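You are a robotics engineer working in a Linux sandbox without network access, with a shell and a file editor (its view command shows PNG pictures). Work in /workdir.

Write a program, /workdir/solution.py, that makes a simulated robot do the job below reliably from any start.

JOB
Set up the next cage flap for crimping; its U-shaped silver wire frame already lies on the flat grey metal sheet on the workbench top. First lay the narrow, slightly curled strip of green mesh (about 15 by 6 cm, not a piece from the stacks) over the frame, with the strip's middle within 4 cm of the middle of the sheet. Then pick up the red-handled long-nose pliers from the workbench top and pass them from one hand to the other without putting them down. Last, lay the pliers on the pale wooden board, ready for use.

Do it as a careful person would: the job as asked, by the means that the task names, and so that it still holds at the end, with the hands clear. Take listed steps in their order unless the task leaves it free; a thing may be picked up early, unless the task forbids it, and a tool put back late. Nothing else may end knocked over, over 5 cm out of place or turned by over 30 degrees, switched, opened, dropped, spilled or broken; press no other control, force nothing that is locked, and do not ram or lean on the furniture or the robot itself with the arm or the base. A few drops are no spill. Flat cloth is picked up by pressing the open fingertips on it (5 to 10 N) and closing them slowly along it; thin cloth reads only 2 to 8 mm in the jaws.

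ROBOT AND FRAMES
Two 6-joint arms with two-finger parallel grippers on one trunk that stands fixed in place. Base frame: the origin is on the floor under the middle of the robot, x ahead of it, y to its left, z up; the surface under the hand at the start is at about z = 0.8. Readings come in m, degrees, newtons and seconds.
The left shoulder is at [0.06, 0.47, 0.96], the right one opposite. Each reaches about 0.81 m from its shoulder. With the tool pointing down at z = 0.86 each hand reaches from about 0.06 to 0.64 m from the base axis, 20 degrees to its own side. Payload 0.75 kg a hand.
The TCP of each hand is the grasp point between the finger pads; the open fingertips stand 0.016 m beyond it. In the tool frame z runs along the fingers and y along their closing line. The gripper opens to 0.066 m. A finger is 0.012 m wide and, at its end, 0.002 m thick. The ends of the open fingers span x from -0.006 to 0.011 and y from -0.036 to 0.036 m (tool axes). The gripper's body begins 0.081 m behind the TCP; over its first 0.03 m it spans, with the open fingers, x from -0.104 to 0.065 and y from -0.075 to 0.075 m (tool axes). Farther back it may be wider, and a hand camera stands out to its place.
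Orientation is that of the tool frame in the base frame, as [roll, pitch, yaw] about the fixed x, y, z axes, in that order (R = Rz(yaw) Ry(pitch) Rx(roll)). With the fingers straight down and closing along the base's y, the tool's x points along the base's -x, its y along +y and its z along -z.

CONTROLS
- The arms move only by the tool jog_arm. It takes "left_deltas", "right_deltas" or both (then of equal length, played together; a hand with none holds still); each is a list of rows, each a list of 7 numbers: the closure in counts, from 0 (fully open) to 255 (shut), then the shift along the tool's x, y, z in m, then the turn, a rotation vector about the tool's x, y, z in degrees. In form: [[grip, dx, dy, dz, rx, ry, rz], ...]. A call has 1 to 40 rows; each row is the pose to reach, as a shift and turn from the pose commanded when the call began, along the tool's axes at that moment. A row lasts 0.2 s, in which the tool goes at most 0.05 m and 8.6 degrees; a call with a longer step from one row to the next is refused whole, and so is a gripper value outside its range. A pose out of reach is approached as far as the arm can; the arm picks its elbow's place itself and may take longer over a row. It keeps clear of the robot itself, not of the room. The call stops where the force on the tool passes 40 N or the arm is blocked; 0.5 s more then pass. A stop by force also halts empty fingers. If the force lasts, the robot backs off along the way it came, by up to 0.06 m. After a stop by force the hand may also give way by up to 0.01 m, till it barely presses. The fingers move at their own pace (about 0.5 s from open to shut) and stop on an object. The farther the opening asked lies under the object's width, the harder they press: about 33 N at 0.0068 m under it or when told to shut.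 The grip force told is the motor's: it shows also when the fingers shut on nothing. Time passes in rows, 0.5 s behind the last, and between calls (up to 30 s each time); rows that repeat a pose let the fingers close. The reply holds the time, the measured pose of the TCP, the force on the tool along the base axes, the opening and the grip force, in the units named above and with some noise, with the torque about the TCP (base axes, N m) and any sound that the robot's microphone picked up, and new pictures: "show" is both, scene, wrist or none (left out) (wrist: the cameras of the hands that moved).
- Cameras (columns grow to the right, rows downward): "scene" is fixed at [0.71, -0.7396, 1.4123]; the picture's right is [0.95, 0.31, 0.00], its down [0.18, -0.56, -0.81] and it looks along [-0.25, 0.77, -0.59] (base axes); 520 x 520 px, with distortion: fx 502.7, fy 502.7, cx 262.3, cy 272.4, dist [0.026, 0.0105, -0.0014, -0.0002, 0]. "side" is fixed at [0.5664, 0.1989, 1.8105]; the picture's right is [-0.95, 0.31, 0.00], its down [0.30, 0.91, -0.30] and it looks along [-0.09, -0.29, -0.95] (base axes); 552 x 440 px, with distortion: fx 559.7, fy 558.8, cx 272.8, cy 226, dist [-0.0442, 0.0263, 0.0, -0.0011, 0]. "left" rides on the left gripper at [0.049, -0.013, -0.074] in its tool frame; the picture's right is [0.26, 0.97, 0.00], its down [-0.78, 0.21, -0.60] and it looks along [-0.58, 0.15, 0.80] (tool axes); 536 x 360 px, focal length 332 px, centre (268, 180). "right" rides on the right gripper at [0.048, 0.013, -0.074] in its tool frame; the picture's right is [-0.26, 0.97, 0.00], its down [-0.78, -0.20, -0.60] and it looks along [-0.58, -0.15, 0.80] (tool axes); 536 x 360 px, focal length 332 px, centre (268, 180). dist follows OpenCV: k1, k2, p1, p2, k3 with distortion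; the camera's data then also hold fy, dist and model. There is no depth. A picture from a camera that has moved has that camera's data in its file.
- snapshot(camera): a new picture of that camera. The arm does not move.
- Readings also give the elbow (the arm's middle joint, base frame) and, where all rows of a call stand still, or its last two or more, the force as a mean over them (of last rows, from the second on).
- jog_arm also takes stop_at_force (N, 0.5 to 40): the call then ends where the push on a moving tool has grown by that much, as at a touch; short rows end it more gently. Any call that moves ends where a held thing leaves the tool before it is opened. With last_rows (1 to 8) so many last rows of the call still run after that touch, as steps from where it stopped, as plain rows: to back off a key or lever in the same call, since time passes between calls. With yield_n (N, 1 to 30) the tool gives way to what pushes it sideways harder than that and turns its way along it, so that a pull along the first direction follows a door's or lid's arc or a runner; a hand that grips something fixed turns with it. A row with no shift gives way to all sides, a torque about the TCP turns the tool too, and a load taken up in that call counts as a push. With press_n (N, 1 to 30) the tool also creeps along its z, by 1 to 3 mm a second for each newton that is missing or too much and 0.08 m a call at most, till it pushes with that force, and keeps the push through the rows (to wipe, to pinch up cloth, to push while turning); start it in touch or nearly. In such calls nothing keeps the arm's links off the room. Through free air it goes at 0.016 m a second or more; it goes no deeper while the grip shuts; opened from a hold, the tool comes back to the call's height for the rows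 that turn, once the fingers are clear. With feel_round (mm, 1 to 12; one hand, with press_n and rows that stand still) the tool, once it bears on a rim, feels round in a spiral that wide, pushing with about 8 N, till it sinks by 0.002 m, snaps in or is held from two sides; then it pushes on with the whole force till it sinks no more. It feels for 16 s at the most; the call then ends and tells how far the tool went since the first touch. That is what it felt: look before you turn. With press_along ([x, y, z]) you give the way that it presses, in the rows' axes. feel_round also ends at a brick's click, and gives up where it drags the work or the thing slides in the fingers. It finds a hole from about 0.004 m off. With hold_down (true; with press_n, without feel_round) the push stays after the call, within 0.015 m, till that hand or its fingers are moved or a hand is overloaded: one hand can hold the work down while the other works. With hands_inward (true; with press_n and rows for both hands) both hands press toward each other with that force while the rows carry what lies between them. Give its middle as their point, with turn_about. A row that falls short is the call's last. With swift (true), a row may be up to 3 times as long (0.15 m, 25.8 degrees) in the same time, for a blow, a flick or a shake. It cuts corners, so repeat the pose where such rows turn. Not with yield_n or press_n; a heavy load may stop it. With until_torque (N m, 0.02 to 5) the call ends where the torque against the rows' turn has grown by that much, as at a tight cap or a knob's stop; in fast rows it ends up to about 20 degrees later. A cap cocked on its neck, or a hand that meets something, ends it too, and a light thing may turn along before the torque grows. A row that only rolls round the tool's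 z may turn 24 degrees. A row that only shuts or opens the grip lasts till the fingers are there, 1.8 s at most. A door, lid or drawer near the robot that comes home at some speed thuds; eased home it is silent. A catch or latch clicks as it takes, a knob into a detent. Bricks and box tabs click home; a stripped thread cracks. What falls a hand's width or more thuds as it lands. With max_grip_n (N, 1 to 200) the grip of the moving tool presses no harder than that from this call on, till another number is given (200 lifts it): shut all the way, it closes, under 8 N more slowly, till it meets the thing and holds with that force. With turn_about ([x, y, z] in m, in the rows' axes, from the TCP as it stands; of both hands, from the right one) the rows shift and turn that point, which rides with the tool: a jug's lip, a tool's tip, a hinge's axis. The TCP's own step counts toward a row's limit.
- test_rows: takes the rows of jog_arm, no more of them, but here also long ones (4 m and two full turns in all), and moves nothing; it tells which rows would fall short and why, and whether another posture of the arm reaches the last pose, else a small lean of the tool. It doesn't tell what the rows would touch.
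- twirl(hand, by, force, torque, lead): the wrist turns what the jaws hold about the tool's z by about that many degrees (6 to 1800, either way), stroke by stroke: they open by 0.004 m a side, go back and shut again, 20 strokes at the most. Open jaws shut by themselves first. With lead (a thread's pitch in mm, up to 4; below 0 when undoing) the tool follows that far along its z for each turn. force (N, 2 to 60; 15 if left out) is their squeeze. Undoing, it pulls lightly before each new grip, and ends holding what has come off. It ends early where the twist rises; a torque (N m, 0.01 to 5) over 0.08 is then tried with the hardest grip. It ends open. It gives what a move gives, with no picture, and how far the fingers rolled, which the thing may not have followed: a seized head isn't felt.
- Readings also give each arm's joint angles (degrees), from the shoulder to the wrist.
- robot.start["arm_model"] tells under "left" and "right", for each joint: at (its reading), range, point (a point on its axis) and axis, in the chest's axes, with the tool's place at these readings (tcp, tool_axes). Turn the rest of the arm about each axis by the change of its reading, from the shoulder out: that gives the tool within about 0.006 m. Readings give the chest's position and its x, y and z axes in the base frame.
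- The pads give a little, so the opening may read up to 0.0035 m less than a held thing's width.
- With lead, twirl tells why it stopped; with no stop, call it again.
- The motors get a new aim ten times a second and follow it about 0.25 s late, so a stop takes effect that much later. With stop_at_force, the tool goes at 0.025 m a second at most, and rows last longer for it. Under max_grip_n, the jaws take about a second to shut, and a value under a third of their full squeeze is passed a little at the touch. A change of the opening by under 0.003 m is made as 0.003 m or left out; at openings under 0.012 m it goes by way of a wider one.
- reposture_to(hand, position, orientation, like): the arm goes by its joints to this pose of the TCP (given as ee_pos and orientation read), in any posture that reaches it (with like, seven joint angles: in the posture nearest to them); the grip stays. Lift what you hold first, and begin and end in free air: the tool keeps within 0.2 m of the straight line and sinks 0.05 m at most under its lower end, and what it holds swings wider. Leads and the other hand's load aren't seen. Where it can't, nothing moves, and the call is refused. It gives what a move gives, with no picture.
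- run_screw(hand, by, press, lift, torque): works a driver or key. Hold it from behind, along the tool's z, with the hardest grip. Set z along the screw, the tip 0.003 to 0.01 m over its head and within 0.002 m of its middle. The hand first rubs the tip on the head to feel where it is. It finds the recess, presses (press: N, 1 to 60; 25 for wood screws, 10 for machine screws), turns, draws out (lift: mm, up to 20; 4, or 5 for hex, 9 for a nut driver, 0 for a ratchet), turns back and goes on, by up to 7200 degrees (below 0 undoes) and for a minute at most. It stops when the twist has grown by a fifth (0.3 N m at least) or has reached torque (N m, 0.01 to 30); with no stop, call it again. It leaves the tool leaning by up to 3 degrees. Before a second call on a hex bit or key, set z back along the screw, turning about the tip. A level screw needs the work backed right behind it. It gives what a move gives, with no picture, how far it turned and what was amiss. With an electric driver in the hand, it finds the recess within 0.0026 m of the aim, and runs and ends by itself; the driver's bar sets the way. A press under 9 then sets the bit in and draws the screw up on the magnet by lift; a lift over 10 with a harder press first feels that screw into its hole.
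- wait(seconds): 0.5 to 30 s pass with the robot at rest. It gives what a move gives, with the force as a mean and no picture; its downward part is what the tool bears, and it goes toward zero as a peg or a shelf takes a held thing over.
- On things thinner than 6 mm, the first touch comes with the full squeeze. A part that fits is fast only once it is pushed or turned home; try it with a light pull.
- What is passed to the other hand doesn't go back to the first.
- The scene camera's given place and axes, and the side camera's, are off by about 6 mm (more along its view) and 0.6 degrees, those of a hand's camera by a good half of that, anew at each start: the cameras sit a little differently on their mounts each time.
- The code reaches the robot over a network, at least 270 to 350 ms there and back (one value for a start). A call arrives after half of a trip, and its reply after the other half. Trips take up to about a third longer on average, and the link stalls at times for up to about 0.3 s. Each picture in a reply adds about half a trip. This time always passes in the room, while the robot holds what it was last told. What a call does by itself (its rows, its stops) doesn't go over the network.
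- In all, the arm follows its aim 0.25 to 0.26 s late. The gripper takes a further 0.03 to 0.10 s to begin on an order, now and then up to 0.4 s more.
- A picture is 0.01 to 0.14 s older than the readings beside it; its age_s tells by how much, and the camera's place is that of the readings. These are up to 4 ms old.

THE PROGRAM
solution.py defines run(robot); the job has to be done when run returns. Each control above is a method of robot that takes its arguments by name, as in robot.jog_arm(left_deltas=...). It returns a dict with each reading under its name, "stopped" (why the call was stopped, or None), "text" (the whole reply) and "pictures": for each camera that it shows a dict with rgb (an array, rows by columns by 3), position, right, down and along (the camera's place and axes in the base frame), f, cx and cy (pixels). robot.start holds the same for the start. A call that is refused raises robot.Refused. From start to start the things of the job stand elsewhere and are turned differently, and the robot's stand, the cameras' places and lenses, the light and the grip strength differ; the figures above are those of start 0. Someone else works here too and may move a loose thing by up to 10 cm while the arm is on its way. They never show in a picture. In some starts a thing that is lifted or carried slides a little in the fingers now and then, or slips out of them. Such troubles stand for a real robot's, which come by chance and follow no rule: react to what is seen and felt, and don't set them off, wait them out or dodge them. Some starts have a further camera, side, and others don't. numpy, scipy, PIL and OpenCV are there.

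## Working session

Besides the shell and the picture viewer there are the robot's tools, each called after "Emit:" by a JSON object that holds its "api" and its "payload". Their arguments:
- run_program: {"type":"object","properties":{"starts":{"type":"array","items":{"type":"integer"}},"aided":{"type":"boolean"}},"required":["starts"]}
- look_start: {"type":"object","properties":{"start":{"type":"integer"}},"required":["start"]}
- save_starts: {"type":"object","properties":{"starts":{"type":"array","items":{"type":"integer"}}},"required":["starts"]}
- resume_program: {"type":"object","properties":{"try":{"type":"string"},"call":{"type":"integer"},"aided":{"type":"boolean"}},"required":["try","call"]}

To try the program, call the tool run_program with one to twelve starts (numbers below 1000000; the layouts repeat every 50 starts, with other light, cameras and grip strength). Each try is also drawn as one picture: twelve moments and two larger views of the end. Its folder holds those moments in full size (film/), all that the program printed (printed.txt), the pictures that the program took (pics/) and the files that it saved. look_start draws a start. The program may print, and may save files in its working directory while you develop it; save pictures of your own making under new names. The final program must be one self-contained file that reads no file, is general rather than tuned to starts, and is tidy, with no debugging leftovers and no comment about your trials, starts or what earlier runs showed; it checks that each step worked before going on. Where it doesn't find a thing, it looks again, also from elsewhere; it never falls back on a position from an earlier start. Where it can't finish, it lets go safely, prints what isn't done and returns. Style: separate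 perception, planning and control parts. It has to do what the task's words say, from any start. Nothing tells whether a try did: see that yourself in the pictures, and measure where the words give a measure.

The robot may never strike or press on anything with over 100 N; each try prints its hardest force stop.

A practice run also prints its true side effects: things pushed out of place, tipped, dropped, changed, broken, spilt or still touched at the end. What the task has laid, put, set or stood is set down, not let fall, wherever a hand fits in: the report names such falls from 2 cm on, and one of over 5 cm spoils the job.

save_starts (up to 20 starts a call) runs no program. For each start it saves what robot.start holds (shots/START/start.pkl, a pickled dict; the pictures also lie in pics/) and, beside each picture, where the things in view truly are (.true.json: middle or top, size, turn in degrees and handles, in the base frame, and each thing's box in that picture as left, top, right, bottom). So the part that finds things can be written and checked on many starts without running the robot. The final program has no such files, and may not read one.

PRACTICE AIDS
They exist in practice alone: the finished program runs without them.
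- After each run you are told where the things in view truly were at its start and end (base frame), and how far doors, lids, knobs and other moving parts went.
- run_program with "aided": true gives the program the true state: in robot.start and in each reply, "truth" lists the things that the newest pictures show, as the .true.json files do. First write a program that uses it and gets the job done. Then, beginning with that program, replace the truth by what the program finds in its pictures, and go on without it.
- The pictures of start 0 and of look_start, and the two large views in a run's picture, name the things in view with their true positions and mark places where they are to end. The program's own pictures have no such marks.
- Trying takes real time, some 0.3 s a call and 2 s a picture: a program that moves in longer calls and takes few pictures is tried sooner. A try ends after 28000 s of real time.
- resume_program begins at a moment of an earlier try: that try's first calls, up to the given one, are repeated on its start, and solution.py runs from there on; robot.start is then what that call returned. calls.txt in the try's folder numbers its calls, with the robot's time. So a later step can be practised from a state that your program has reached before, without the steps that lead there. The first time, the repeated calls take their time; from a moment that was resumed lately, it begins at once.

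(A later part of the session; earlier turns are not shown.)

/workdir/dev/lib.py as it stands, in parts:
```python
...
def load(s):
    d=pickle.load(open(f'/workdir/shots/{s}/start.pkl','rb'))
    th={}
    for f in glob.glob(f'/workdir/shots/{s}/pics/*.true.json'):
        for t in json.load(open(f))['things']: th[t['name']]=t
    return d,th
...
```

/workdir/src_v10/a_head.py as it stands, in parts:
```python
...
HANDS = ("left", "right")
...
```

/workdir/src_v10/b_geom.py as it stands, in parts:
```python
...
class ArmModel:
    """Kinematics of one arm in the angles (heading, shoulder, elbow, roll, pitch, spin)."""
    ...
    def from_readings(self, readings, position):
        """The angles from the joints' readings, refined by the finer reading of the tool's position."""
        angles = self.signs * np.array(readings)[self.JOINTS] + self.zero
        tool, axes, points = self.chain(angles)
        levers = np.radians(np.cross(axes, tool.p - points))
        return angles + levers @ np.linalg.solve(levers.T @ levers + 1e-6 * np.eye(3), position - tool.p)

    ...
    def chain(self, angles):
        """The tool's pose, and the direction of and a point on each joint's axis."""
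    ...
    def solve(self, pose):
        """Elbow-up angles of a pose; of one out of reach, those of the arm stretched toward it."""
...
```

View /workdir/start0/pics/000_side.png

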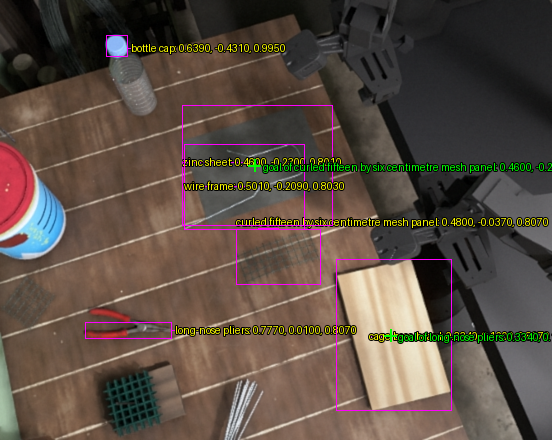

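Emit:
{"api": "run_program", "payload": {"starts": [517,567,617,529,511,522,536,408,409,413]}}

```text
start 517: the program ran to its end; ended at 402 s after 173 calls; force stops 2, the hardest at 40 N; side effects: none; picture: runs/074_start517/film.png
truly, at the start (base frame, m): curled fifteen by six centimetre mesh panel middle [0.356, -0.019, 0.807], turned 34.0 degrees; zinc sheet middle [0.46, -0.23, 0.801], turned -90.0 degrees; long-nose pliers middle [0.738, 0.008, 0.807], turned -153.0 degrees; cage base board middle [0.43, 0.15, 0.807], turned 0.0 degrees; wire frame middle [0.501, -0.209, 0.803], turned -90.0 degrees; bottle cap middle [0.639, -0.431, 0.995], turned -70.0 degrees; water bottle middle [0.639, -0.431, 0.899], turned -70.0 degrees
truly, at the end (base frame, m): curled fifteen by six centimetre mesh panel middle [0.455, -0.216, 0.81], turned 0.0 degrees; zinc sheet middle [0.46, -0.23, 0.801], turned -90.0 degrees; long-nose pliers middle [0.435, 0.143, 0.822], turned -1.0 degrees; cage base board middle [0.43, 0.15, 0.807], turned 0.0 degrees; wire frame middle [0.501, -0.209, 0.803], turned -90.0 degrees; long-nose pliers handle middle [0.414, 0.167, 0.822], turned to 0.6 degrees (shut 0.0, open 30.0); bottle cap middle [0.639, -0.431, 0.995], turned -70.0 degrees
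truly, parts that move: long-nose pliers handle turns from 0 (shut) to 30 (open) degrees: 0 at the start, 0 to 0.6 on the way, 0.6 at the end; row of wire tips turns from 0 (shut) to 120 (open) degrees: -0 at the start, -0 to -0 on the way, -0 at the end; row of wire tips turns from 0 (shut) to 120 (open) degrees: -0 at the start, -0 to -0 on the way, -0 at the end; row of wire tips turns from 0 (shut) to 120 (open) degrees: -0 at the start, -0 to -0 on the way, -0 at the end; row of wire tips turns from 0 (shut) to 120 (open) degrees: -0 at the start, -0 to -0 on the way, -0 at the end; row of wire tips turns from 0 (shut) to 120 (open) degrees: -0 at the start, -0 to -0 on the way, -0 at the end; row of wire tips turns from 0 (shut) to 120 (open) degrees: 0 at the start, 0 to 0 on the way, 0 at the end
Trying again: the right hand was stopped: stopped in row 4 (right hand): the force on the tool passed its limit at 40 N (the readings are from after the stop); the commanded pose is now the measured one.
Trying again: the right hand was stopped: stopped in row 4 (right hand): the force on the tool passed its limit at 40 N (the readings are from after the stop); the commanded pose is now the measured one.
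Done: the strip lies over the frame, and the pliers changed hands and lie on the board.

start 567: the program ran to its end; ended at 417 s after 187 calls; force stops 2, the hardest at 40 N; side effects: none; picture: runs/074_start567/film.png
truly, at the start (base frame, m): curled fifteen by six centimetre mesh panel middle [0.356, -0.019, 0.807], turned 34.0 degrees; zinc sheet middle [0.46, -0.23, 0.801], turned -90.0 degrees; long-nose pliers middle [0.738, 0.008, 0.807], turned -153.0 degrees; cage base board middle [0.43, 0.15, 0.807], turned 0.0 degrees; wire frame middle [0.501, -0.209, 0.803], turned -90.0 degrees; bottle cap middle [0.639, -0.431, 0.995], turned -70.0 degrees; water bottle middle [0.639, -0.431, 0.899], turned -70.0 degrees
truly, at the end (base frame, m): curled fifteen by six centimetre mesh panel middle [0.448, -0.222, 0.81], turned 0.0 degrees; zinc sheet middle [0.46, -0.23, 0.801], turned -90.0 degrees; long-nose pliers middle [0.432, 0.142, 0.822], turned -2.0 degrees; cage base board middle [0.43, 0.15, 0.807], turned 0.0 degrees; wire frame middle [0.501, -0.209, 0.803], turned -90.0 degrees; long-nose pliers handle middle [0.412, 0.166, 0.822], turned to 0.4 degrees (shut 0.0, open 30.0); bottle cap middle [0.639, -0.431, 0.995], turned -70.0 degrees
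truly, parts that move: long-nose pliers handle turns from 0 (shut) to 30 (open) degrees: 0 at the start, 0 to 0.5 on the way, 0.4 at the end; row of wire tips turns from 0 (shut) to 120 (open) degrees: -0 at the start, -0 to -0 on the way, -0 at the end; row of wire tips turns from 0 (shut) to 120 (open) degrees: -0 at the start, -0 to -0 on the way, -0 at the end; row of wire tips turns from 0 (shut) to 120 (open) degrees: -0 at the start, -0 to -0 on the way, -0 at the end; row of wire tips turns from 0 (shut) to 120 (open) degrees: -0 at the start, -0 to -0 on the way, -0 at the end; row of wire tips turns from 0 (shut) to 120 (open) degrees: -0 at the start, -0 to -0 on the way, -0 at the end; row of wire tips turns from 0 (shut) to 120 (open) degrees: -0 at the start, -0 to -0 on the way, -0 at the end; row of wire tips turns from 0 (shut) to 120 (open) degrees: -0 at the start, -0 to -0 on the way, -0 at the end
Trying again: the right hand was stopped: stopped in row 4 (right hand): the force on the tool passed its limit at 40 N (the readings are from after the stop); the commanded pose is now the measured one.
Trying again: the right hand was stopped: stopped in row 5 (right hand): the force on the tool passed its limit at 40 N (the readings are from after the stop); the commanded pose is now the measured one.
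Done: the strip lies over the frame, and the pliers changed hands and lie on the board.

start 617: the program ran to its end; ended at 493 s after 213 calls; force stops 4, the hardest at 40 N; side effects: none; picture: runs/074_start617/film.png
truly, at the start (base frame, m): curled fifteen by six centimetre mesh panel middle [0.356, -0.019, 0.807], turned 34.0 degrees; zinc sheet middle [0.46, -0.23, 0.801], turned -90.0 degrees; long-nose pliers middle [0.738, 0.008, 0.807], turned -153.0 degrees; cage base board middle [0.43, 0.15, 0.807], turned 0.0 degrees; wire frame middle [0.501, -0.209, 0.803], turned -90.0 degrees; bottle cap middle [0.639, -0.431, 0.995], turned -70.0 degrees
truly, at the end (base frame, m): curled fifteen by six centimetre mesh panel middle [0.454, -0.217, 0.81], turned 0.0 degrees; zinc sheet middle [0.46, -0.23, 0.801], turned -90.0 degrees; long-nose pliers middle [0.434, 0.143, 0.822], turned -1.0 degrees; cage base board middle [0.43, 0.15, 0.807], turned 0.0 degrees; wire frame middle [0.501, -0.209, 0.803], turned -90.0 degrees; long-nose pliers handle middle [0.414, 0.167, 0.822], turned to 0.1 degrees (shut 0.0, open 30.0); bottle cap middle [0.639, -0.431, 0.995], turned -70.0 degrees
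truly, parts that move: long-nose pliers handle turns from 0 (shut) to 30 (open) degrees: 0 at the start, 0 to 0.3 on the way, 0.1 at the end; row of wire tips turns from 0 (shut) to 120 (open) degrees: -0 at the start, -0 to -0 on the way, -0 at the end; row of wire tips turns from 0 (shut) to 120 (open) degrees: -0 at the start, -0 to -0 on the way, -0 at the end; row of wire tips turns from 0 (shut) to 120 (open) degrees: 0 at the start, 0 to 0 on the way, 0 at the end; row of wire tips turns from 0 (shut) to 120 (open) degrees: -0 at the start, -0 to -0 on the way, -0 at the end; row of wire tips turns from 0 (shut) to 120 (open) degrees: -0 at the start, -0 to -0 on the way, -0 at the end; row of wire tips turns from 0 (shut) to 120 (open) degrees: -0 at the start, -0 to -0 on the way, -0 at the end; row of wire tips turns from 0 (shut) to 120 (open) degrees: -0 at the start, -0 to -0 on the way, -0 at the end
Trying again: the right hand was stopped: stopped in row 6 (right hand): the force on the tool passed its limit at 40 N (the readings are from after the stop); the commanded pose is now the measured one.
Trying again: the right hand was stopped: stopped in row 5 (right hand): the force on the tool passed its limit at 40 N (the readings are from after the stop); the commanded pose is now the measured one.
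Trying again: the right hand was stopped: stopped in row 6 (right hand): the force on the tool passed its limit at 40 N (the readings are from after the stop); the commanded pose is now the measured one.
Trying again: the right hand was stopped: stopped in row 6 (right hand): the force on the tool passed its limit at 40 N (the readings are from after the stop); the commanded pose is now the measured one.
Done: the strip lies over the frame, and the pliers changed hands and lie on the board.

start 529: the program ran to its end; ended at 299 s after 136 calls; force stops 0; side effects: none; picture: runs/074_start529/film.png
truly, at the start (base frame, m): curled fifteen by six centimetre mesh panel middle [0.383, -0.052, 0.807], turned -147.0 degrees; zinc sheet middle [0.46, -0.28, 0.801], turned -90.0 degrees; long-nose pliers middle [0.766, -0.083, 0.807], turned -175.0 degrees; cage base board middle [0.43, 0.1, 0.807], turned 0.0 degrees; wire frame middle [0.501, -0.259, 0.803], turned -90.0 degrees
truly, at the end (base frame, m): curled fifteen by six centimetre mesh panel middle [0.451, -0.269, 0.81], turned -179.0 degrees; zinc sheet middle [0.46, -0.28, 0.801], turned -90.0 degrees; long-nose pliers middle [0.43, 0.094, 0.822], turned -1.0 degrees; cage base board middle [0.43, 0.099, 0.807], turned 0.0 degrees; wire frame middle [0.501, -0.259, 0.803], turned -90.0 degrees; long-nose pliers handle middle [0.41, 0.118, 0.822], turned to 0.4 degrees (shut 0.0, open 30.0); bottle cap middle [0.639, -0.481, 0.995], turned -70.0 degrees
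truly, parts that move: long-nose pliers handle turns from 0 (shut) to 30 (open) degrees: 0 at the start, 0 to 0.4 on the way, 0.4 at the end; row of wire tips turns from 0 (shut) to 120 (open) degrees: -0 at the start, -0 to -0 on the way, -0 at the end; row of wire tips turns from 0 (shut) to 120 (open) degrees: -0 at the start, -0 to -0 on the way, -0 at the end; row of wire tips turns from 0 (shut) to 120 (open) degrees: -0 at the start, -0 to -0 on the way, -0 at the end; row of wire tips turns from 0 (shut) to 120 (open) degrees: -0 at the start, -0 to -0 on the way, -0 at the end; row of wire tips turns from 0 (shut) to 120 (open) degrees: -0 at the start, -0 to -0 on the way, -0 at the end; row of wire tips turns from 0 (shut) to 120 (open) degrees: -0 at the start, -0 to -0 on the way, -0 at the end; row of wire tips turns from 0 (shut) to 120 (open) degrees: -0 at the start, -0 to -0 on the way, -0 at the end
Done: the strip lies over the frame, and the pliers changed hands and lie on the board.

start 511: the program ran to its end; ended at 300 s after 132 calls; force stops 0; side effects: none; picture: runs/074_start511/film.png
truly, at the start (base frame, m): curled fifteen by six centimetre mesh panel middle [0.392, 0.009, 0.807], turned 122.0 degrees; zinc sheet middle [0.41, -0.18, 0.801], turned -90.0 degrees; long-nose pliers middle [0.721, 0.0, 0.807], turned 129.0 degrees; cage base board middle [0.352, 0.238, 0.807], turned 82.0 degrees; wire frame middle [0.451, -0.159, 0.803], turned -90.0 degrees; bottle cap middle [0.589, -0.381, 0.995], turned -70.0 degrees; water bottle middle [0.589, -0.381, 0.899], turned -70.0 degrees; long-nose pliers handle middle [0.717, -0.031, 0.807], turned to 0.0 degrees (shut 0.0, open 30.0)
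truly, at the end (base frame, m): curled fifteen by six centimetre mesh panel middle [0.406, -0.168, 0.81], turned 179.0 degrees; zinc sheet middle [0.41, -0.18, 0.801], turned -90.0 degrees; long-nose pliers middle [0.36, 0.218, 0.822], turned 65.0 degrees; cage base board middle [0.352, 0.238, 0.807], turned 82.0 degrees; long-nose pliers handle middle [0.33, 0.209, 0.822], turned to 0.4 degrees (shut 0.0, open 30.0); bottle cap middle [0.589, -0.381, 0.995], turned -70.0 degrees; wire frame middle [0.451, -0.159, 0.803], turned -90.0 degrees; water bottle middle [0.589, -0.381, 0.899], turned -70.0 degrees
truly, parts that move: long-nose pliers handle turns from 0 (shut) to 30 (open) degrees: 0 at the start, 0 to 0.4 on the way, 0.4 at the end; row of wire ends turns from 0 (shut) to 100 (open) degrees: -0 at the start, -0 to -0 on the way, -0 at the end; row of wire tips turns from 0 (shut) to 120 (open) degrees: -0 at the start, -0 to -0 on the way, -0 at the end; row of wire tips turns from 0 (shut) to 120 (open) degrees: -0 at the start, -0 to -0 on the way, -0 at the end; row of wire tips turns from 0 (shut) to 120 (open) degrees: -0 at the start, -0 to -0 on the way, -0 at the end; row of wire tips turns from 0 (shut) to 120 (open) degrees: -0 at the start, -0 to -0 on the way, -0 at the end; row of wire tips turns from 0 (shut) to 120 (open) degrees: -0 at the start, -0 to -0 on the way, -0 at the end; row of wire ends turns from 0 (shut) to 100 (open) degrees: -0 at the start, -0 to -0 on the way, -0 at the end
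Done: the strip lies over the frame, and the pliers changed hands and lie on the board.

start 522: the program ran to its end; ended at 352 s after 156 calls; force stops 1, the hardest at 40 N; side effects: none; picture: runs/074_start522/film.png
truly, at the start (base frame, m): curled fifteen by six centimetre mesh panel middle [0.427, -0.029, 0.807], turned 107.0 degrees; zinc sheet middle [0.46, -0.23, 0.801], turned -90.0 degrees; long-nose pliers middle [0.729, -0.002, 0.807], turned -139.0 degrees; cage base board middle [0.353, 0.202, 0.807], turned -68.0 degrees; wire frame middle [0.501, -0.209, 0.803], turned -90.0 degrees; bottle cap middle [0.639, -0.431, 0.995], turned -70.0 degrees; water bottle middle [0.639, -0.431, 0.899], turned -70.0 degrees
truly, at the end (base frame, m): curled fifteen by six centimetre mesh panel middle [0.451, -0.218, 0.81], turned -179.0 degrees; zinc sheet middle [0.46, -0.23, 0.801], turned -90.0 degrees; long-nose pliers middle [0.346, 0.201, 0.822], turned -82.0 degrees; cage base board middle [0.352, 0.202, 0.807], turned -67.0 degrees; long-nose pliers handle middle [0.367, 0.225, 0.822], turned to 0.6 degrees (shut 0.0, open 30.0); wire frame middle [0.501, -0.209, 0.803], turned -90.0 degrees; bottle cap middle [0.639, -0.431, 0.995], turned -70.0 degrees
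truly, parts that move: long-nose pliers handle turns from 0 (shut) to 30 (open) degrees: 0 at the start, 0 to 0.6 on the way, 0.6 at the end
Trying again: the right hand was stopped: stopped in row 4 (right hand): the force on the tool passed its limit at 40 N (the readings are from after the stop); the commanded pose is now the measured one.
Done: the strip lies over the frame, and the pliers changed hands and lie on the board.

start 536: the program ran to its end; ended at 324 s after 141 calls; force stops 0; side effects: none; picture: runs/074_start536/film.png
truly, at the start (base frame, m): curled fifteen by six centimetre mesh panel middle [0.418, -0.058, 0.807], turned -94.0 degrees; zinc sheet middle [0.46, -0.23, 0.801], turned -90.0 degrees; long-nose pliers middle [0.716, -0.015, 0.807], turned -111.0 degrees; cage base board middle [0.43, 0.15, 0.807], turned 0.0 degrees; wire frame middle [0.501, -0.209, 0.803], turned -90.0 degrees; bottle cap middle [0.639, -0.431, 0.995], turned -70.0 degrees
truly, at the end (base frame, m): curled fifteen by six centimetre mesh panel middle [0.456, -0.22, 0.81], turned 179.0 degrees; zinc sheet middle [0.46, -0.23, 0.801], turned -90.0 degrees; long-nose pliers middle [0.433, 0.138, 0.822], turned 0.0 degrees; cage base board middle [0.43, 0.15, 0.807], turned 0.0 degrees; wire frame middle [0.501, -0.209, 0.803], turned -90.0 degrees; long-nose pliers handle middle [0.412, 0.162, 0.822], turned to 0.0 degrees (shut 0.0, open 30.0); bottle cap middle [0.639, -0.431, 0.995], turned -70.0 degrees
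truly, parts that move: long-nose pliers handle turns from 0 (shut) to 30 (open) degrees: 0 at the start, 0 to 0.3 on the way, 0 at the end; row of wire tips turns from 0 (shut) to 120 (open) degrees: -0 at the start, -0 to -0 on the way, -0 at the end; row of wire tips turns from 0 (shut) to 120 (open) degrees: -0 at the start, -0 to -0 on the way, -0 at the end; row of wire tips turns from 0 (shut) to 120 (open) degrees: -0 at the start, -0 to -0 on the way, -0 at the end; row of wire tips turns from 0 (shut) to 120 (open) degrees: -0 at the start, -0 to -0 on the way, -0 at the end; row of wire tips turns from 0 (shut) to 120 (open) degrees: -0 at the start, -0 to -0 on the way, -0 at the end; row of wire tips turns from 0 (shut) to 120 (open) degrees: -0 at the start, -0 to -0 on the way, -0 at the end
Done: the strip lies over the frame, and the pliers changed hands and lie on the board.

start 408: the program ran to its end; ended at 274 s after 118 calls; force stops 0; side effects: none; picture: runs/074_start408/film.png
truly, at the start (base frame, m): curled fifteen by six centimetre mesh panel middle [0.292, -0.018, 0.807], turned 171.0 degrees; zinc sheet middle [0.41, -0.18, 0.801], turned -90.0 degrees; long-nose pliers middle [0.717, 0.077, 0.807], turned -177.0 degrees; cage base board middle [0.38, 0.2, 0.807], turned 0.0 degrees; wire frame middle [0.451, -0.159, 0.803], turned -90.0 degrees; bottle cap middle [0.589, -0.381, 0.995], turned -70.0 degrees; finished mesh flap middle [0.597, 0.344, 0.822], turned 138.0 degrees; finished mesh flap middle [0.596, 0.352, 0.829], turned 138.0 degrees; finished mesh flap middle [0.601, 0.346, 0.825], turned 137.0 degrees; finished mesh flap middle [0.602, 0.354, 0.836], turned 139.0 degrees; finished mesh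 flap middle [0.597, 0.356, 0.832], turned 134.0 degrees; finished mesh flap middle [0.594, 0.344, 0.812], turned 136.0 degrees; finished mesh flap middle [0.59, 0.35, 0.815], turned 135.0 degrees; finished mesh flap middle [0.592, 0.346, 0.808], turned 137.0 degrees; water bottle middle [0.589, -0.381, 0.899], turned -70.0 degrees; finished mesh flap middle [0.591, 0.361, 0.819], turned 131.0 degrees
truly, at the end (base frame, m): curled fifteen by six centimetre mesh panel middle [0.397, -0.171, 0.81], turned 0.0 degrees; zinc sheet middle [0.41, -0.18, 0.801], turned -90.0 degrees; long-nose pliers middle [0.387, 0.189, 0.822], turned 30.0 degrees; cage base board middle [0.38, 0.2, 0.807], turned 0.0 degrees; long-nose pliers handle middle [0.357, 0.2, 0.822], turned to 0.5 degrees (shut 0.0, open 30.0); bottle cap middle [0.589, -0.381, 0.995], turned -70.0 degrees; wire frame middle [0.452, -0.158, 0.803], turned -90.0 degrees; water bottle middle [0.589, -0.381, 0.899], turned -70.0 degrees
truly, parts that move: long-nose pliers handle turns from 0 (shut) to 30 (open) degrees: 0 at the start, 0 to 0.5 on the way, 0.5 at the end; row of wire ends turns from 0 (shut) to 100 (open) degrees: -0 at the start, -0 to -0 on the way, -0 at the end; row of wire tips turns from 0 (shut) to 120 (open) degrees: -0 at the start, -0 to -0 on the way, -0 at the end; row of wire tips turns from 0 (shut) to 120 (open) degrees: -0 at the start, -0 to -0 on the way, -0 at the end; row of wire ends turns from 0 (shut) to 100 (open) degrees: -0 at the start, -0 to -0 on the way, -0 at the end; row of wire tips turns from 0 (shut) to 120 (open) degrees: -0 at the start, -0 to -0 on the way, -0 at the end; row of wire tips turns from 0 (shut) to 120 (open) degrees: -0 at the start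, -0 to -0 on the way, -0 at the end; row of wire ends turns from 0 (shut) to 100 (open) degrees: -0 at the start, -0 to -0 on the way, -0 at the end
Done: the strip lies over the frame, and the pliers changed hands and lie on the board.

start 409: the program ran to its end; ended at 248 s after 113 calls; force stops 0; side effects: none; picture: runs/074_start409/film.png
truly, at the start (base frame, m): curled fifteen by six centimetre mesh panel middle [0.384, -0.058, 0.807], turned 57.0 degrees; zinc sheet middle [0.41, -0.23, 0.801], turned -90.0 degrees; long-nose pliers middle [0.673, -0.04, 0.807], turned 136.0 degrees; cage base board middle [0.354, 0.159, 0.807], turned 96.0 degrees; wire frame middle [0.451, -0.209, 0.803], turned -90.0 degrees; bottle cap middle [0.589, -0.431, 0.995], turned -70.0 degrees; water bottle middle [0.589, -0.431, 0.899], turned -70.0 degrees; long-nose pliers handle middle [0.671, -0.071, 0.807], turned to 0.0 degrees (shut 0.0, open 30.0); mesh square middle [0.741, 0.133, 0.848], turned -90.0 degrees; mesh square middle [0.742, 0.133, 0.846], turned -90.0 degrees; mesh square middle [0.742, 0.133, 0.844], turned -90.0 degrees; spike stand middle [0.726, 0.133, 0.867], turned -90.0 degrees; mesh square middle [0.742, 0.133, 0.842], turned -90.0 degrees; mesh square middle [0.743, 0.133, 0.84], turned -90.0 degrees; mesh square middle [0.742, 0.133, 0.838], turned -91.0 degrees; finished mesh flap middle [0.598, 0.294, 0.822], turned 138.0 degrees
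truly, at the end (base frame, m): curled fifteen by six centimetre mesh panel middle [0.402, -0.219, 0.81], turned 0.0 degrees; zinc sheet middle [0.41, -0.23, 0.801], turned -90.0 degrees; long-nose pliers middle [0.366, 0.16, 0.822], turned 94.0 degrees; cage base board middle [0.354, 0.159, 0.807], turned 96.0 degrees; wire frame middle [0.451, -0.209, 0.803], turned -90.0 degrees; bottle cap middle [0.589, -0.431, 0.995], turned -70.0 degrees; long-nose pliers handle middle [0.344, 0.137, 0.822], turned to 0.6 degrees (shut 0.0, open 30.0); water bottle middle [0.589, -0.431, 0.899], turned -70.0 degrees
truly, parts that move: long-nose pliers handle turns from 0 (shut) to 30 (open) degrees: 0 at the start, 0 to 0.6 on the way, 0.6 at the end; row of wire tips turns from 0 (shut) to 120 (open) degrees: -0 at the start, -0 to -0 on the way, -0 at the end; row of wire tips turns from 0 (shut) to 120 (open) degrees: -0 at the start, -0 to -0 on the way, -0 at the end; row of wire tips turns from 0 (shut) to 120 (open) degrees: -0 at the start, -0 to -0 on the way, -0 at the end; row of wire tips turns from 0 (shut) to 120 (open) degrees: -0 at the start, -0 to -0 on the way, -0 at the end; row of wire tips turns from 0 (shut) to 120 (open) degrees: -0 at the start, -0 to -0 on the way, -0 at the end; row of wire tips turns from 0 (shut) to 120 (open) degrees: 0 at the start, 0 to 0 on the way, 0 at the end; row of wire ends turns from 0 (shut) to 100 (open) degrees: -0 at the start, -0 to -0 on the way, -0 at the end
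Done: the strip lies over the frame, and the pliers changed hands and lie on the board.

start 413: the program ran to its end; ended at 268 s after 114 calls; force stops 0; side effects: none; picture: runs/074_start413/film.png
truly, at the start (base frame, m): curled fifteen by six centimetre mesh panel middle [0.308, -0.078, 0.807], turned -164.0 degrees; zinc sheet middle [0.41, -0.28, 0.801], turned -90.0 degrees; long-nose pliers middle [0.712, -0.034, 0.807], turned -151.0 degrees; cage base board middle [0.38, 0.1, 0.807], turned 0.0 degrees; wire frame middle [0.451, -0.259, 0.803], turned -90.0 degrees; bottle cap middle [0.589, -0.481, 0.995], turned -70.0 degrees; water bottle middle [0.589, -0.481, 0.899], turned -70.0 degrees
truly, at the end (base frame, m): curled fifteen by six centimetre mesh panel middle [0.399, -0.271, 0.81], turned -180.0 degrees; zinc sheet middle [0.41, -0.28, 0.801], turned -90.0 degrees; long-nose pliers middle [0.381, 0.091, 0.822], turned -1.0 degrees; cage base board middle [0.38, 0.099, 0.807], turned 0.0 degrees; wire frame middle [0.451, -0.259, 0.803], turned -90.0 degrees; bottle cap middle [0.589, -0.481, 0.995], turned -70.0 degrees; long-nose pliers handle middle [0.36, 0.115, 0.822], turned to 0.2 degrees (shut 0.0, open 30.0); water bottle middle [0.589, -0.481, 0.899], turned -70.0 degrees
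truly, parts that move: long-nose pliers handle turns from 0 (shut) to 30 (open) degrees: 0 at the start, 0 to 0.2 on the way, 0.2 at the end; row of wire tips turns from 0 (shut) to 120 (open) degrees: -0 at the start, -0 to -0 on the way, -0 at the end; row of wire tips turns from 0 (shut) to 120 (open) degrees: -0 at the start, -0 to -0 on the way, -0 at the end; row of wire tips turns from 0 (shut) to 120 (open) degrees: -0 at the start, -0 to -0 on the way, -0 at the end; row of wire tips turns from 0 (shut) to 120 (open) degrees: -0 at the start, -0 to -0 on the way, -0 at the end; row of wire tips turns from 0 (shut) to 120 (open) degrees: -0 at the start, -0 to -0 on the way, -0 at the end; row of wire tips turns from 0 (shut) to 120 (open) degrees: -0 at the start, -0 to -0 on the way, -0 at the end; row of wire tips turns from 0 (shut) to 120 (open) degrees: -0 at the start, -0 to -0 on the way, -0 at the end
Done: the strip lies over the frame, and the pliers changed hands and lie on the board.
```

```bash
cd /workdir; cat dev/e38.py; python3 dev/brief.py 074 'RAISED|last_look|squeeze 7' | cut -c1-130 | head -60; sed -n 1,173p src/b_geom.py
```

```text
def tp(reply):
    t=[t for t in reply['truth'] if t['name']=='long-nose pliers']
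    if not t: return None
    t=t[0]; P=flat_pose(*t['centre'],t['yaw']); return flat_pose(*P.apply([0.024,0.0097,0])[:2],0.807,t['yaw'])
def quiet(f,*a,**k):
    try: f(*a,**k); return ''
    except Trouble as e: return 'L' if 'left the tool' in str(e) else 'S'
def run(robot):
    robot=LOG[0]=Logged(robot)
    try: exp(robot)
    except Exception: print(traceback.format_exc()[-200:])
    finally: open('notes.txt','w').write('\n'.join(NOTES)+'\n')
def gentle(arm,pose,step):
    """trace, with the joints' slack taken up first"""
    arm.get_in_step()
    goal=arm.calibration.readings_for(arm.hand,arm.pose.toward(pose,0.5)); at=arm.angles
    moves=np.abs(goal-at)>arm.DEAD_BAND
    flip=moves&((goal>at)!=arm.rising)
    arm.rising=np.where(moves,goal>at,arm.rising)
    arm.send([np.where(flip,at+np.where(arm.rising,*arm.lag),arm.aim)])
    arm.trace([pose],step)
def exp(robot):
    job=Job(robot); job.survey(); hand='right' if job.things['pliers'].yaw<0 else 'left'
    shot=job.inspect(hand,'pliers'); job.measure_pliers([shot])
    job.last_look(Grip(hand,TUG_SITES[0],50),shot)
    seen=job.things['pliers']; T=tp(robot.snapshot(camera=hand)); bias=seen.p-T.p; dyaw=seen.yaw-T.yaw; home=seen
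    def now():
        T=tp(robot.snapshot(camera=hand)) or tp(robot.snapshot(camera='scene'))
        return flat_pose(*T.p+bias,T.yaw+dyaw)
    arm=job.arms[hand]; P=home
    out=open('table.txt','w'); rng=np.random.default_rng(int(abs(seen.p[1])*1e6))
    sh=arm.model.shoulder
    def radius(P): return np.linalg.norm((P.apply([0.052,0,0])-sh)[:2])
    r0=0.712
    for k in range(20):
        if radius(P)>0.762: print('lost',file=out); break
        u=0.042 if radius(P)<0.752 else 0.047; dz=0.004
        force=[7,14,33,4][k%4]
        g=Grip(hand,replace(TUG_SITES[0],u=u),57,0); tool=(P@g.hold).shifted(dz*UP)
        quiet(arm.open_to,0.03); quiet(arm.open_to,0.03)
        s0=quiet(arm.glide_to,tool,heading(P.yaw+180))
        s1=quiet(arm.squeeze,force)
        w=arm.width; f=job.rig.reply[hand+"_finger_force"]; z2=arm.pose.p[2]-tool.p[2]+dz
        o=f'F{force:02d} h{z2*1e3:.1f} u{u*1e3:.0f} e{arm.angles[2]:.0f} {s0}{s1} w{w*1e3:.1f} f{f:.0f}'
        a=arm.pose; back=heading(P.yaw); L=max(radius(P)-r0,0)
        plan=[('slow',L+0.01,0,True)]+[[('up',L+0.01,0.008,True),('dn',L+0.01,-0.008,True),('lev',L+0.01,0,True)],[('dn',L+0.01,-0.008,True),('up',L+0.01,0.008,True),('lev',L+0.01,0,True)]][(k//4)%2]+[('out',L-0.005,0,True),('fast',L+0.02,0.002,False),('home',L,0,True)]
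        for name,d,up,soft in plan:
            goal=a.shifted(d*back+up*UP)
            s2=quiet(gentle,arm,goal,0.003) if soft else quiet(arm.trace,[goal],0.008)
            o+=f' |{name}{s2} z{(arm.pose.p[2]-a.p[2]+z2)*1e3:.0f} w{arm.width*1e3:.1f}'
            if s2 or arm.width<0.002: break
        moved=(arm.pose.p-a.p)@back
        quiet(arm.open_to,0.03); quiet(arm.open_to,0.03); quiet(job.back_off,arm)
        Q=now(); d=P.inverse()@Q; P=Q; print(o,f'slip {(moved-d.p[0])*1e3:.0f} yaw {d.yaw:.0f}',file=out,flush=True)
    job.withdraw(); job.rest(hand)
== 074_start408
   59 last_look [l (0.011, 0.0) t57 k-20 s0] . -> Move 7.4 [l (0.011, 0.0) t57 k-20 s0] (0.577,0.096,0.807 y165 t0)
   75 last_look [l NECK t44 k0.0 s0] . -> Move 2.3 [l NECK t44 k0.0 s0] None
== 074_start409
   58 last_look [l (0.019, 0.0) t54 k0 s0] . -> Move 6.7 [l (0.011, 0.0) t57 k0 s0] (0.549,0.042,0.807 y150 t0)
   74 last_look [l NECK t44 k0.0 s0] . -> Move 1.1 [l NECK t44 k0.0 s0] None
== 074_start413
   57 last_look [r (0.011, 0.0) t54 k-10 s0] . -> Move 5.8 [r (0.011, 0.0) t54 k-10 s0] (0.576,-0.060,0.807 y180 t0)
   73 last_look [r NECK t44 k0.0 s0] . -> Move 1.2 [r NECK t44 k0.0 s0] None
== 074_start511
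   57 last_look [l (0.027, 0.0) t54 k0 s10] . -> Move 12.6 [l (0.027, 0.0) t54 k0 s10] (0.644,0.044,0.807 y140 t0)
   65 squeeze 7 -> None w11.8 z818.1
   73 last_look [l (0.011, 0.0) t44 k0 s0] . -> Move 4.3 [l (0.011, 0.0) t44 k0 s0] (0.609,0.102,0.807 y150 t0)
   89 last_look [l NECK t44 k0.0 s0] . -> Move 1.5 [l NECK t44 k0.0 s0] None
== 074_start517
   59 last_look [r (0.039, 0.0) t57 k0 s5] . -> Move 14.2 [r (0.039, 0.0) t57 k0 s5] (0.668,-0.045,0.807 y-147 t0)
   67 squeeze 7 -> None w9.6 z817.7
   68 trace [13] 0.003 RAISED the right hand was stopped: stopped in row 4 (right hand): the force on the tool passed its limit at
   78 last_look [r (0.037, 0.0) t59 k0 s0] . -> Move 14.4 [r (0.041, 0.0) t57 k0 s0] (0.669,-0.044,0.807 y-147 t0)
   86 squeeze 7 -> None w9.3 z819.2
   87 trace [13] 0.003 RAISED the right hand was stopped: stopped in row 4 (right hand): the force on the tool passed its limit at
   97 last_look [r (0.039, 0.0) t57 k0 s0] . -> Move 14.4 [r (0.041, 0.0) t57 k0 s0] (0.670,-0.044,0.807 y-147 t0)
   105 squeeze 7 -> None w9.6 z818.5
   113 last_look [r (0.011, 0.0) t50 k-10 s0] . -> Move 4.7 [r (0.011, 0.0) t50 k-10 s0] (0.576,-0.090,0.807 y180 t0)
   129 last_look [r NECK t44 k0.0 s0] . -> Move 1.0 [r NECK t44 k0.0 s0] None
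== 074_start522
   57 last_look [r (0.037, 0.0) t57 k0 s0] . -> Move 13.2 [r (0.035, 0.0) t57 k0 s0] (0.672,-0.064,0.807 y-139 t0)
   65 squeeze 7 -> None w10.7 z818.3
   73 last_look [r (0.011, 0.0) t44 k0 s0] . -> Move 4.7 [r (0.011, 0.0) t44 k0 s0] (0.607,-0.096,0.807 y-165 t0)
   82 trace [13] 0.008 RAISED the right hand was stopped: stopped in row 4 (right hand): the force on the tool passed its limit at
   92 last_look [r (0.011, 0.0) t44 k0 s0] . -> Move 4.5 [r (0.011, 0.0) t44 k0 s0] (0.607,-0.096,0.807 y-165 t0)
   108 last_look [r NECK t44 k0.0 s0] . -> Move 1.4 [r NECK t44 k0.0 s0] None
== 074_start529
   57 last_look [r (0.029, 0.0) t54 k0 s10] . -> Move 12.0 [r (0.029, 0.0) t57 k0 s5] (0.693,-0.117,0.807 y-166 t0)
   65 squeeze 7 -> None w12.6 z819.4
   73 last_look [r (0.011, 0.0) t50 k0 s0] . -> Move 3.9 [r (0.011, 0.0) t50 k0 s0] (0.636,-0.150,0.807 y180 t0)
   89 last_look [r NECK t44 k0.0 s0] . -> Move 1.1 [r NECK t44 k0.0 s0] None
== 074_start536
   62 last_look [r (0.028, 0.0) t57 k-10 s-10] . -> Move 13.3 [r (0.028, 0.0) t57 k-10 s-10] (0.705,-0.037,0.807 y-122 t0)
   77 last_look [r (0.019, 0.0) t57 k-20 s0] . -> Move 10.0 [r (0.019, 0.0) t57 k-20 s0] (0.517,-0.006,0.807 y-165 t0)
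   93 last_look [r NECK t44 k0.0 s0] . -> Move 1.0 [r NECK t44 k0.0 s0] None
== 074_start567
   60 last_look [r (0.039, 0.0) t57 k0 s5] . -> Move 14.3 [r (0.039, 0.0) t57 k0 s5] (0.669,-0.045,0.807 y-147 t0)
   74 squeeze 7 -> None w9.6 z818.9
   75 trace [13] 0.003 RAISED the right hand was stopped: stopped in row 4 (right hand): the force on the tool passed its limit at
   85 last_look [r (0.037, 0.0) t57 k0 s0] . -> Move 13.8 [r (0.037, 0.0) t57 k0 s0] (0.668,-0.047,0.807 y-146 t0)
   93 squeeze 7 -> None w9.2 z819.2
   94 trace [13] 0.003 RAISED the right hand was stopped: stopped in row 5 (right hand): the force on the tool passed its limit at
   96 squeeze 7 -> None w8.9 z832.4
   109 last_look [r (0.045, 0.0) t57 k0 s0] . -> Move 15.6 [r (0.047, 0.0) t57 k0 s0] (0.675,-0.041,0.807 y-147 t0)
   117 squeeze 7 -> None w7.9 z819.4
   125 last_look [r (0.011, 0.0) t50 k0 s0] . -> Move 4.9 [r (0.011, 0.0) t50 k0 s0] (0.576,-0.090,0.807 y180 t0)
   141 last_look [r NECK t44 k0.0 s0] . -> Move 1.0 [r NECK t44 k0.0 s0] None
== 074_start617
   59 last_look [r (0.039, 0.0) t57 k0 s5] . -> Move 14.2 [r (0.039, 0.0) t57 k0 s5] (0.669,-0.046,0.807 y-147 t0)
   67 squeeze 7 -> None w9.3 z818.7
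   68 trace [13] 0.003 RAISED the right hand was stopped: stopped in row 6 (right hand): the force on the tool passed its limit at
   78 last_look [r (0.037, 0.0) t57 k0 s0] . -> Move 13.8 [r (0.037, 0.0) t57 k0 s0] (0.669,-0.047,0.807 y-146 t0)
   86 squeeze 7 -> None w9.9 z817.8
   87 trace [13] 0.003 RAISED the right hand was stopped: stopped in row 5 (right hand): the force on the tool passed its limit at


# ======================================================================================
# Geometry
# ======================================================================================

def rot(vector):
    """Rotation matrix of a rotation vector given in degrees."""
    return cv2.Rodrigues(np.radians(np.asarray(vector, float)))[0]


def rotvec(matrix):
    return Rotation.from_matrix(matrix).as_rotvec(degrees=True)


def wrap(angle, period=360.0):
    return (angle + period / 2) % period - period / 2


def heading(angle):
    """Level unit vector at this angle from the base's x."""
    return np.array([np.cos(np.radians(angle)), np.sin(np.radians(angle)), 0.0])


def bearing(vector):
    return float(np.degrees(np.arctan2(vector[1], vector[0])))


@dataclass(frozen=True)
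class Pose:
    p: np.ndarray
    R: np.ndarray

    def __matmul__(self, other):
        return Pose(self.p + self.R @ other.p, self.R @ other.R)

    def inverse(self):
        return Pose(-self.R.T @ self.p, self.R.T)

    def apply(self, points):
        return np.asarray(points, float) @ self.R.T + self.p

    def shifted(self, offset):
        return Pose(self.p + offset, self.R)

    def at_height(self, z):
        return Pose(np.array([self.p[0], self.p[1], z]), self.R)

    def toward(self, other, share):
        turn = rot(share * rotvec(other.R @ self.R.T))
        return Pose(self.p + share * (other.p - self.p), turn @ self.R)

    @property
    def yaw(self):
        return bearing(self.R[:, 0])


def flat_pose(x, y, z, yaw):
    """Pose of a thing that lies level, its long axis at this yaw."""
    return Pose(np.array([x, y, z], float), rot([0, 0, yaw]))


def tool_axes(yaw, tilt=0.0, roll=0.0):
    """Fingers down, then leaning by tilt toward the heading yaw; the camera is on the rear side."""
    return rot([0, 0, yaw]) @ rot([0, -tilt, 0]) @ rot([roll, 0, 0]) @ np.diag([-1.0, 1.0, -1.0])


class ArmModel:
    """Kinematics of one arm in the angles (heading, shoulder, elbow, roll, pitch, spin)."""

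    JOINTS = [0, 1, 3, 4, 5, 6]
    AXES = np.eye(3)[[2, 1, 1, 0, 1, 0]]
    FLANGE = np.array([[0.0, 0.0, 1.0], [0.0, 1.0, 0.0], [-1.0, 0.0, 0.0]])

    def __init__(self, start, hand):
        model = start["arm_model"][hand]
        chest = Pose(np.array(start["chest position"]), np.array(start["chest axes"]).T)
        shoulder, elbow, wrist = chest.apply(np.array(model["point"])[[1, 3, 5]])
        tool = chest @ Pose(np.array(model["tcp"]), np.array(model["tool_axes"]).T)
        self.shoulder = shoulder
        self.upper = np.linalg.norm(elbow - shoulder)
        self.fore = np.linalg.norm(wrist - elbow)
        self.hand = np.linalg.norm(tool.p - wrist)
        angles = self.solve(tool)
        given_axes = np.array(model["axis"])[self.JOINTS] @ chest.R.T
        self.signs = np.sign(np.sum(self.chain(angles)[1] * given_axes, axis=1))
        self.zero = angles - self.signs * np.array(model["at"])[self.JOINTS]
        ends = self.signs[:, None] * np.array(model["range"])[self.JOINTS] + self.zero[:, None]
        self.low, self.high = ends.min(axis=1), ends.max(axis=1)

    def from_readings(self, readings, position):
        """The angles from the joints' readings, refined by the finer reading of the tool's position."""
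        angles = self.signs * np.array(readings)[self.JOINTS] + self.zero
        tool, axes, points = self.chain(angles)
        levers = np.radians(np.cross(axes, tool.p - points))
        return angles + levers @ np.linalg.solve(levers.T @ levers + 1e-6 * np.eye(3), position - tool.p)

    def to_readings(self, angles):
        readings = np.zeros(7)
        readings[self.JOINTS] = (angles - self.zero) * self.signs
        return readings

    def chain(self, angles):
        """The tool's pose, and the direction of and a point on each joint's axis."""
        links = (0.0, self.upper, self.fore, 0.0, 0.0, self.hand)
        R, p, axes, points = np.eye(3), self.shoulder, [], []
        for axis, angle, link in zip(self.AXES, angles, links):
            axes.append(R @ axis)
            points.append(p)
            R = R @ rot(axis * angle)
            p = p + link * R[:, 0]
        return Pose(p, R @ self.FLANGE), np.array(axes), np.array(points)

    def pose(self, angles):
        return self.chain(angles)[0]

    def slack(self, pose):
        """How much farther the wrist could go from the shoulder than this pose asks."""
        wrist = pose.p - self.hand * pose.R[:, 2]
        return self.upper + self.fore - np.linalg.norm(wrist - self.shoulder)

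    def solve(self, pose):
        """Elbow-up angles of a pose; of one out of reach, those of the arm stretched toward it."""
        w = pose.p - self.hand * pose.R[:, 2] - self.shoulder
        cosine = (w @ w - self.upper ** 2 - self.fore ** 2) / (2 * self.upper * self.fore)
        elbow = np.arccos(np.clip(cosine, -1, 1))
        shoulder = -np.arctan2(w[2], np.hypot(w[0], w[1])) - np.arctan2(
            self.fore * np.sin(elbow), self.upper + self.fore * np.cos(elbow))
        arm = np.array([bearing(w), np.degrees(shoulder), np.degrees(elbow)])
        m = (rot([0, 0, arm[0]]) @ rot([0, arm[1] + arm[2], 0])).T @ pose.R @ self.FLANGE.T
        wrist = [np.arctan2(m[1, 0], -m[2, 0]), np.arccos(np.clip(m[0, 0], -1, 1)),
                 np.arctan2(m[0, 1], m[0, 2])]
        return np.r_[arm, np.degrees(wrist)]

    def in_range(self, angles, margin):
        return bool(np.all(angles > self.low + margin) and np.all(angles < self.high - margin))


class View:
    """A picture together with the pose of the camera that took it."""

    def __init__(self, picture, pose=None):
        self.rgb = np.ascontiguousarray(picture["rgb"])
        self.focal = np.array([picture["f"], picture.get("fy", picture["f"])])
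        self.centre = np.array([picture["cx"], picture["cy"]])
        self.dist = np.array(picture.get("dist", np.zeros(5)), float)
        if pose is None:
            u, _, vt = np.linalg.svd(np.array([picture[k] for k in ("right", "down", "along")]).T)
            pose = Pose(np.array(picture["position"], float), u @ vt)
        self.pose = pose

    def project(self, points):
        """Pixels of points; those behind the camera or far to its side get pixels off the picture."""
        c = (np.asarray(points, float) - self.pose.p) @ self.pose.R
        flat = np.clip(c[..., :2] / np.maximum(c[..., 2:], 1e-4), -2, 2)
        if self.dist.any():
            k1, k2, p1, p2, k3 = self.dist
            x, y = flat[..., 0], flat[..., 1]
            r2 = np.minimum(x * x + y * y, 1.0)
            radial = 1 + r2 * (k1 + r2 * (k2 + r2 * k3))
            flat = np.stack([x * radial + 2 * p1 * x * y + p2 * (r2 + 2 * x * x),
                             y * radial + p1 * (r2 + 2 * y * y) + 2 * p2 * x * y], axis=-1)
        return flat * self.focal + self.centre

    def rays(self, pixels):
        """Unit vectors from the camera through pixels."""
        flat = cv2.undistortPoints(((pixels - self.centre) / self.focal)[:, None], np.eye(3), self.dist)
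        rays = np.c_[flat[:, 0], np.ones(len(pixels))] @ self.pose.R.T
        return rays / np.linalg.norm(rays, axis=1, keepdims=True)

    def sample(self, image, points):
        """The image's values where a 2-D array of points appears; zero off the picture."""
        return cv2.remap(image, self.project(points).astype(np.float32), None, cv2.INTER_LINEAR)
```

```bash
cd /workdir; cat > dev/an50.py <<'E'
exec(open('dev/off.py').read())
np.set_printoptions(precision=2)
rows=[]
for run in sorted(glob.glob('runs/07[34]*'))[:18:2]:
    log=pickle.load(open(run+'/log.pkl','rb')); st=log[0][2]; M={h:ArmModel(st,h) for h in HANDS}; last=st
    for n,kw,r in log[1:]:
        if 'left_ee_pos' not in r: continue
        for h in HANDS:
            if n=='jog_arm' and h+'_deltas' in kw and not r['stopped']:
                q=M[h].from_readings(r[h+'_joint angles'],r[h+'_ee_pos']); q0=M[h].from_readings(last[h+'_joint angles'],last[h+'_ee_pos'])
                T,ax,pt=M[h].chain(q); tau=np.cross(ax,T.p-pt)@np.array(r[h+'_ft_force'])+ax@np.array(r[h+'_ft_torque'])
                if T.p[0]>0.55 and T.p[2]>0.826: rows.append((q,q-q0,tau))
        last=r
Q,D,T=[np.array([r[k] for r in rows]) for k in range(3)]
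for j in range(6):
    print(j,'up',np.percentile(T[D[:,j]>1,j],[10,50,90]),'down',np.percentile(T[D[:,j]<-1,j],[10,50,90]))
m=M['right']; print(m.upper,m.fore,m.hand,m.high,m.low)
up=np.array([np.median(T[D[:,j]>1,j]) for j in range(6)]); dn=np.array([np.median(T[D[:,j]<-1,j]) for j in range(6)])
for q in ([35,-21,27,-5,14,3],[35,-23,32,-5,30,3],[35,-21,27,30,14,-30]):
    q=np.array(q,float); Tl,ax,pt=m.chain(q); J=np.c_[np.cross(ax,Tl.p-pt),ax]; print(q,Tl.p)
    for s in itertools.product((1,-1),repeat=3):
        out=[]
        for o in itertools.product((1,-1),repeat=3):
            sg=np.array([o[0],s[0],s[1],o[1],s[2],o[2]]); out.append(np.linalg.norm(np.linalg.solve(J,np.where(sg>0,up,dn))[:3]))
        print('  shoulder',['up  ','down'][s[0]>0],'elbow',['open ','close'][s[1]>0],'wrist',['unbend','bend  '][s[2]>0],np.round(out))
E
python3 dev/an50.py
```

```text
0 up [-0.83  0.07  1.71] down [-1.72  0.03  1.59]
1 up [-3.1  -0.68  2.62] down [0.48 2.88 6.21]
2 up [-5.23 -3.05 -1.29] down [1.63 3.6  6.53]
3 up [-0.35 -0.02  0.24] down [-0.26 -0.04  0.14]
4 up [-3.3   1.3   5.15] down [-2.9  -0.82  3.78]
5 up [-0.05  0.06  0.09] down [-0.1  -0.06  0.02]
0.3058862541682683 0.30005175150061103 0.19981206169846902 [175.01  -8.8  166.8  174.97 125.96 175.06] [-174.99 -182.8    -9.2  -175.03 -105.04 -174.94]
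[ 35. -21.  27.  -5.  14.   3.] [ 0.69 -0.03  0.97]
  shoulder down elbow close wrist bend   [48. 48. 48. 48. 48. 48. 48. 48.]
  shoulder down elbow close wrist unbend [32. 33. 32. 33. 32. 33. 32. 33.]
  shoulder down elbow open  wrist bend   [47. 46. 47. 46. 47. 46. 47. 46.]
  shoulder down elbow open  wrist unbend [62. 61. 62. 61. 62. 61. 62. 61.]
  shoulder up   elbow close wrist bend   [72. 73. 72. 73. 72. 73. 72. 73.]
  shoulder up   elbow close wrist unbend [58. 58. 58. 58. 58. 58. 58. 58.]
  shoulder up   elbow open  wrist bend   [22. 22. 22. 22. 22. 22. 22. 22.]
  shoulder up   elbow open  wrist unbend [37. 37. 37. 37. 37. 37. 37. 37.]
[ 35. -23.  32.  -5.  30.   3.] [ 0.67 -0.06  0.91]
  shoulder down elbow close wrist bend   [40. 41. 40. 41. 40. 41. 40. 41.]
  shoulder down elbow close wrist unbend [27. 28. 27. 28. 27. 28. 27. 28.]
  shoulder down elbow open  wrist bend   [40. 39. 40. 39. 40. 39. 40. 39.]
  shoulder down elbow open  wrist unbend [52. 52. 52. 52. 52. 52. 52. 52.]
  shoulder up   elbow close wrist bend   [61. 61. 61. 61. 61. 61. 61. 61.]
  shoulder up   elbow close wrist unbend [49. 49. 49. 49. 49. 49. 49. 49.]
  shoulder up   elbow open  wrist bend   [19. 18. 19. 18. 19. 18. 19. 18.]
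  shoulder up   elbow open  wrist unbend [32. 32. 32. 32. 32. 32. 32. 32.]
[ 35. -21.  27.  30.  14. -30.] [ 0.68 -0.01  0.98]
  shoulder down elbow close wrist bend   [48. 46. 48. 46. 48. 46. 48. 46.]
  shoulder down elbow close wrist unbend [35. 33. 35. 33. 35. 33. 35. 33.]
  shoulder down elbow open  wrist bend   [47. 48. 46. 48. 47. 48. 46. 48.]
  shoulder down elbow open  wrist unbend [60. 61. 59. 61. 60. 61. 59. 61.]
  shoulder up   elbow close wrist bend   [73. 71. 73. 71. 73. 71. 73. 71.]
  shoulder up   elbow close wrist unbend [60. 58. 60. 58. 60. 58. 60. 58.]
  shoulder up   elbow open  wrist bend   [22. 23. 22. 23. 22. 23. 22. 23.]
  shoulder up   elbow open  wrist unbend [35. 37. 35. 37. 35. 37. 35. 37.]
```

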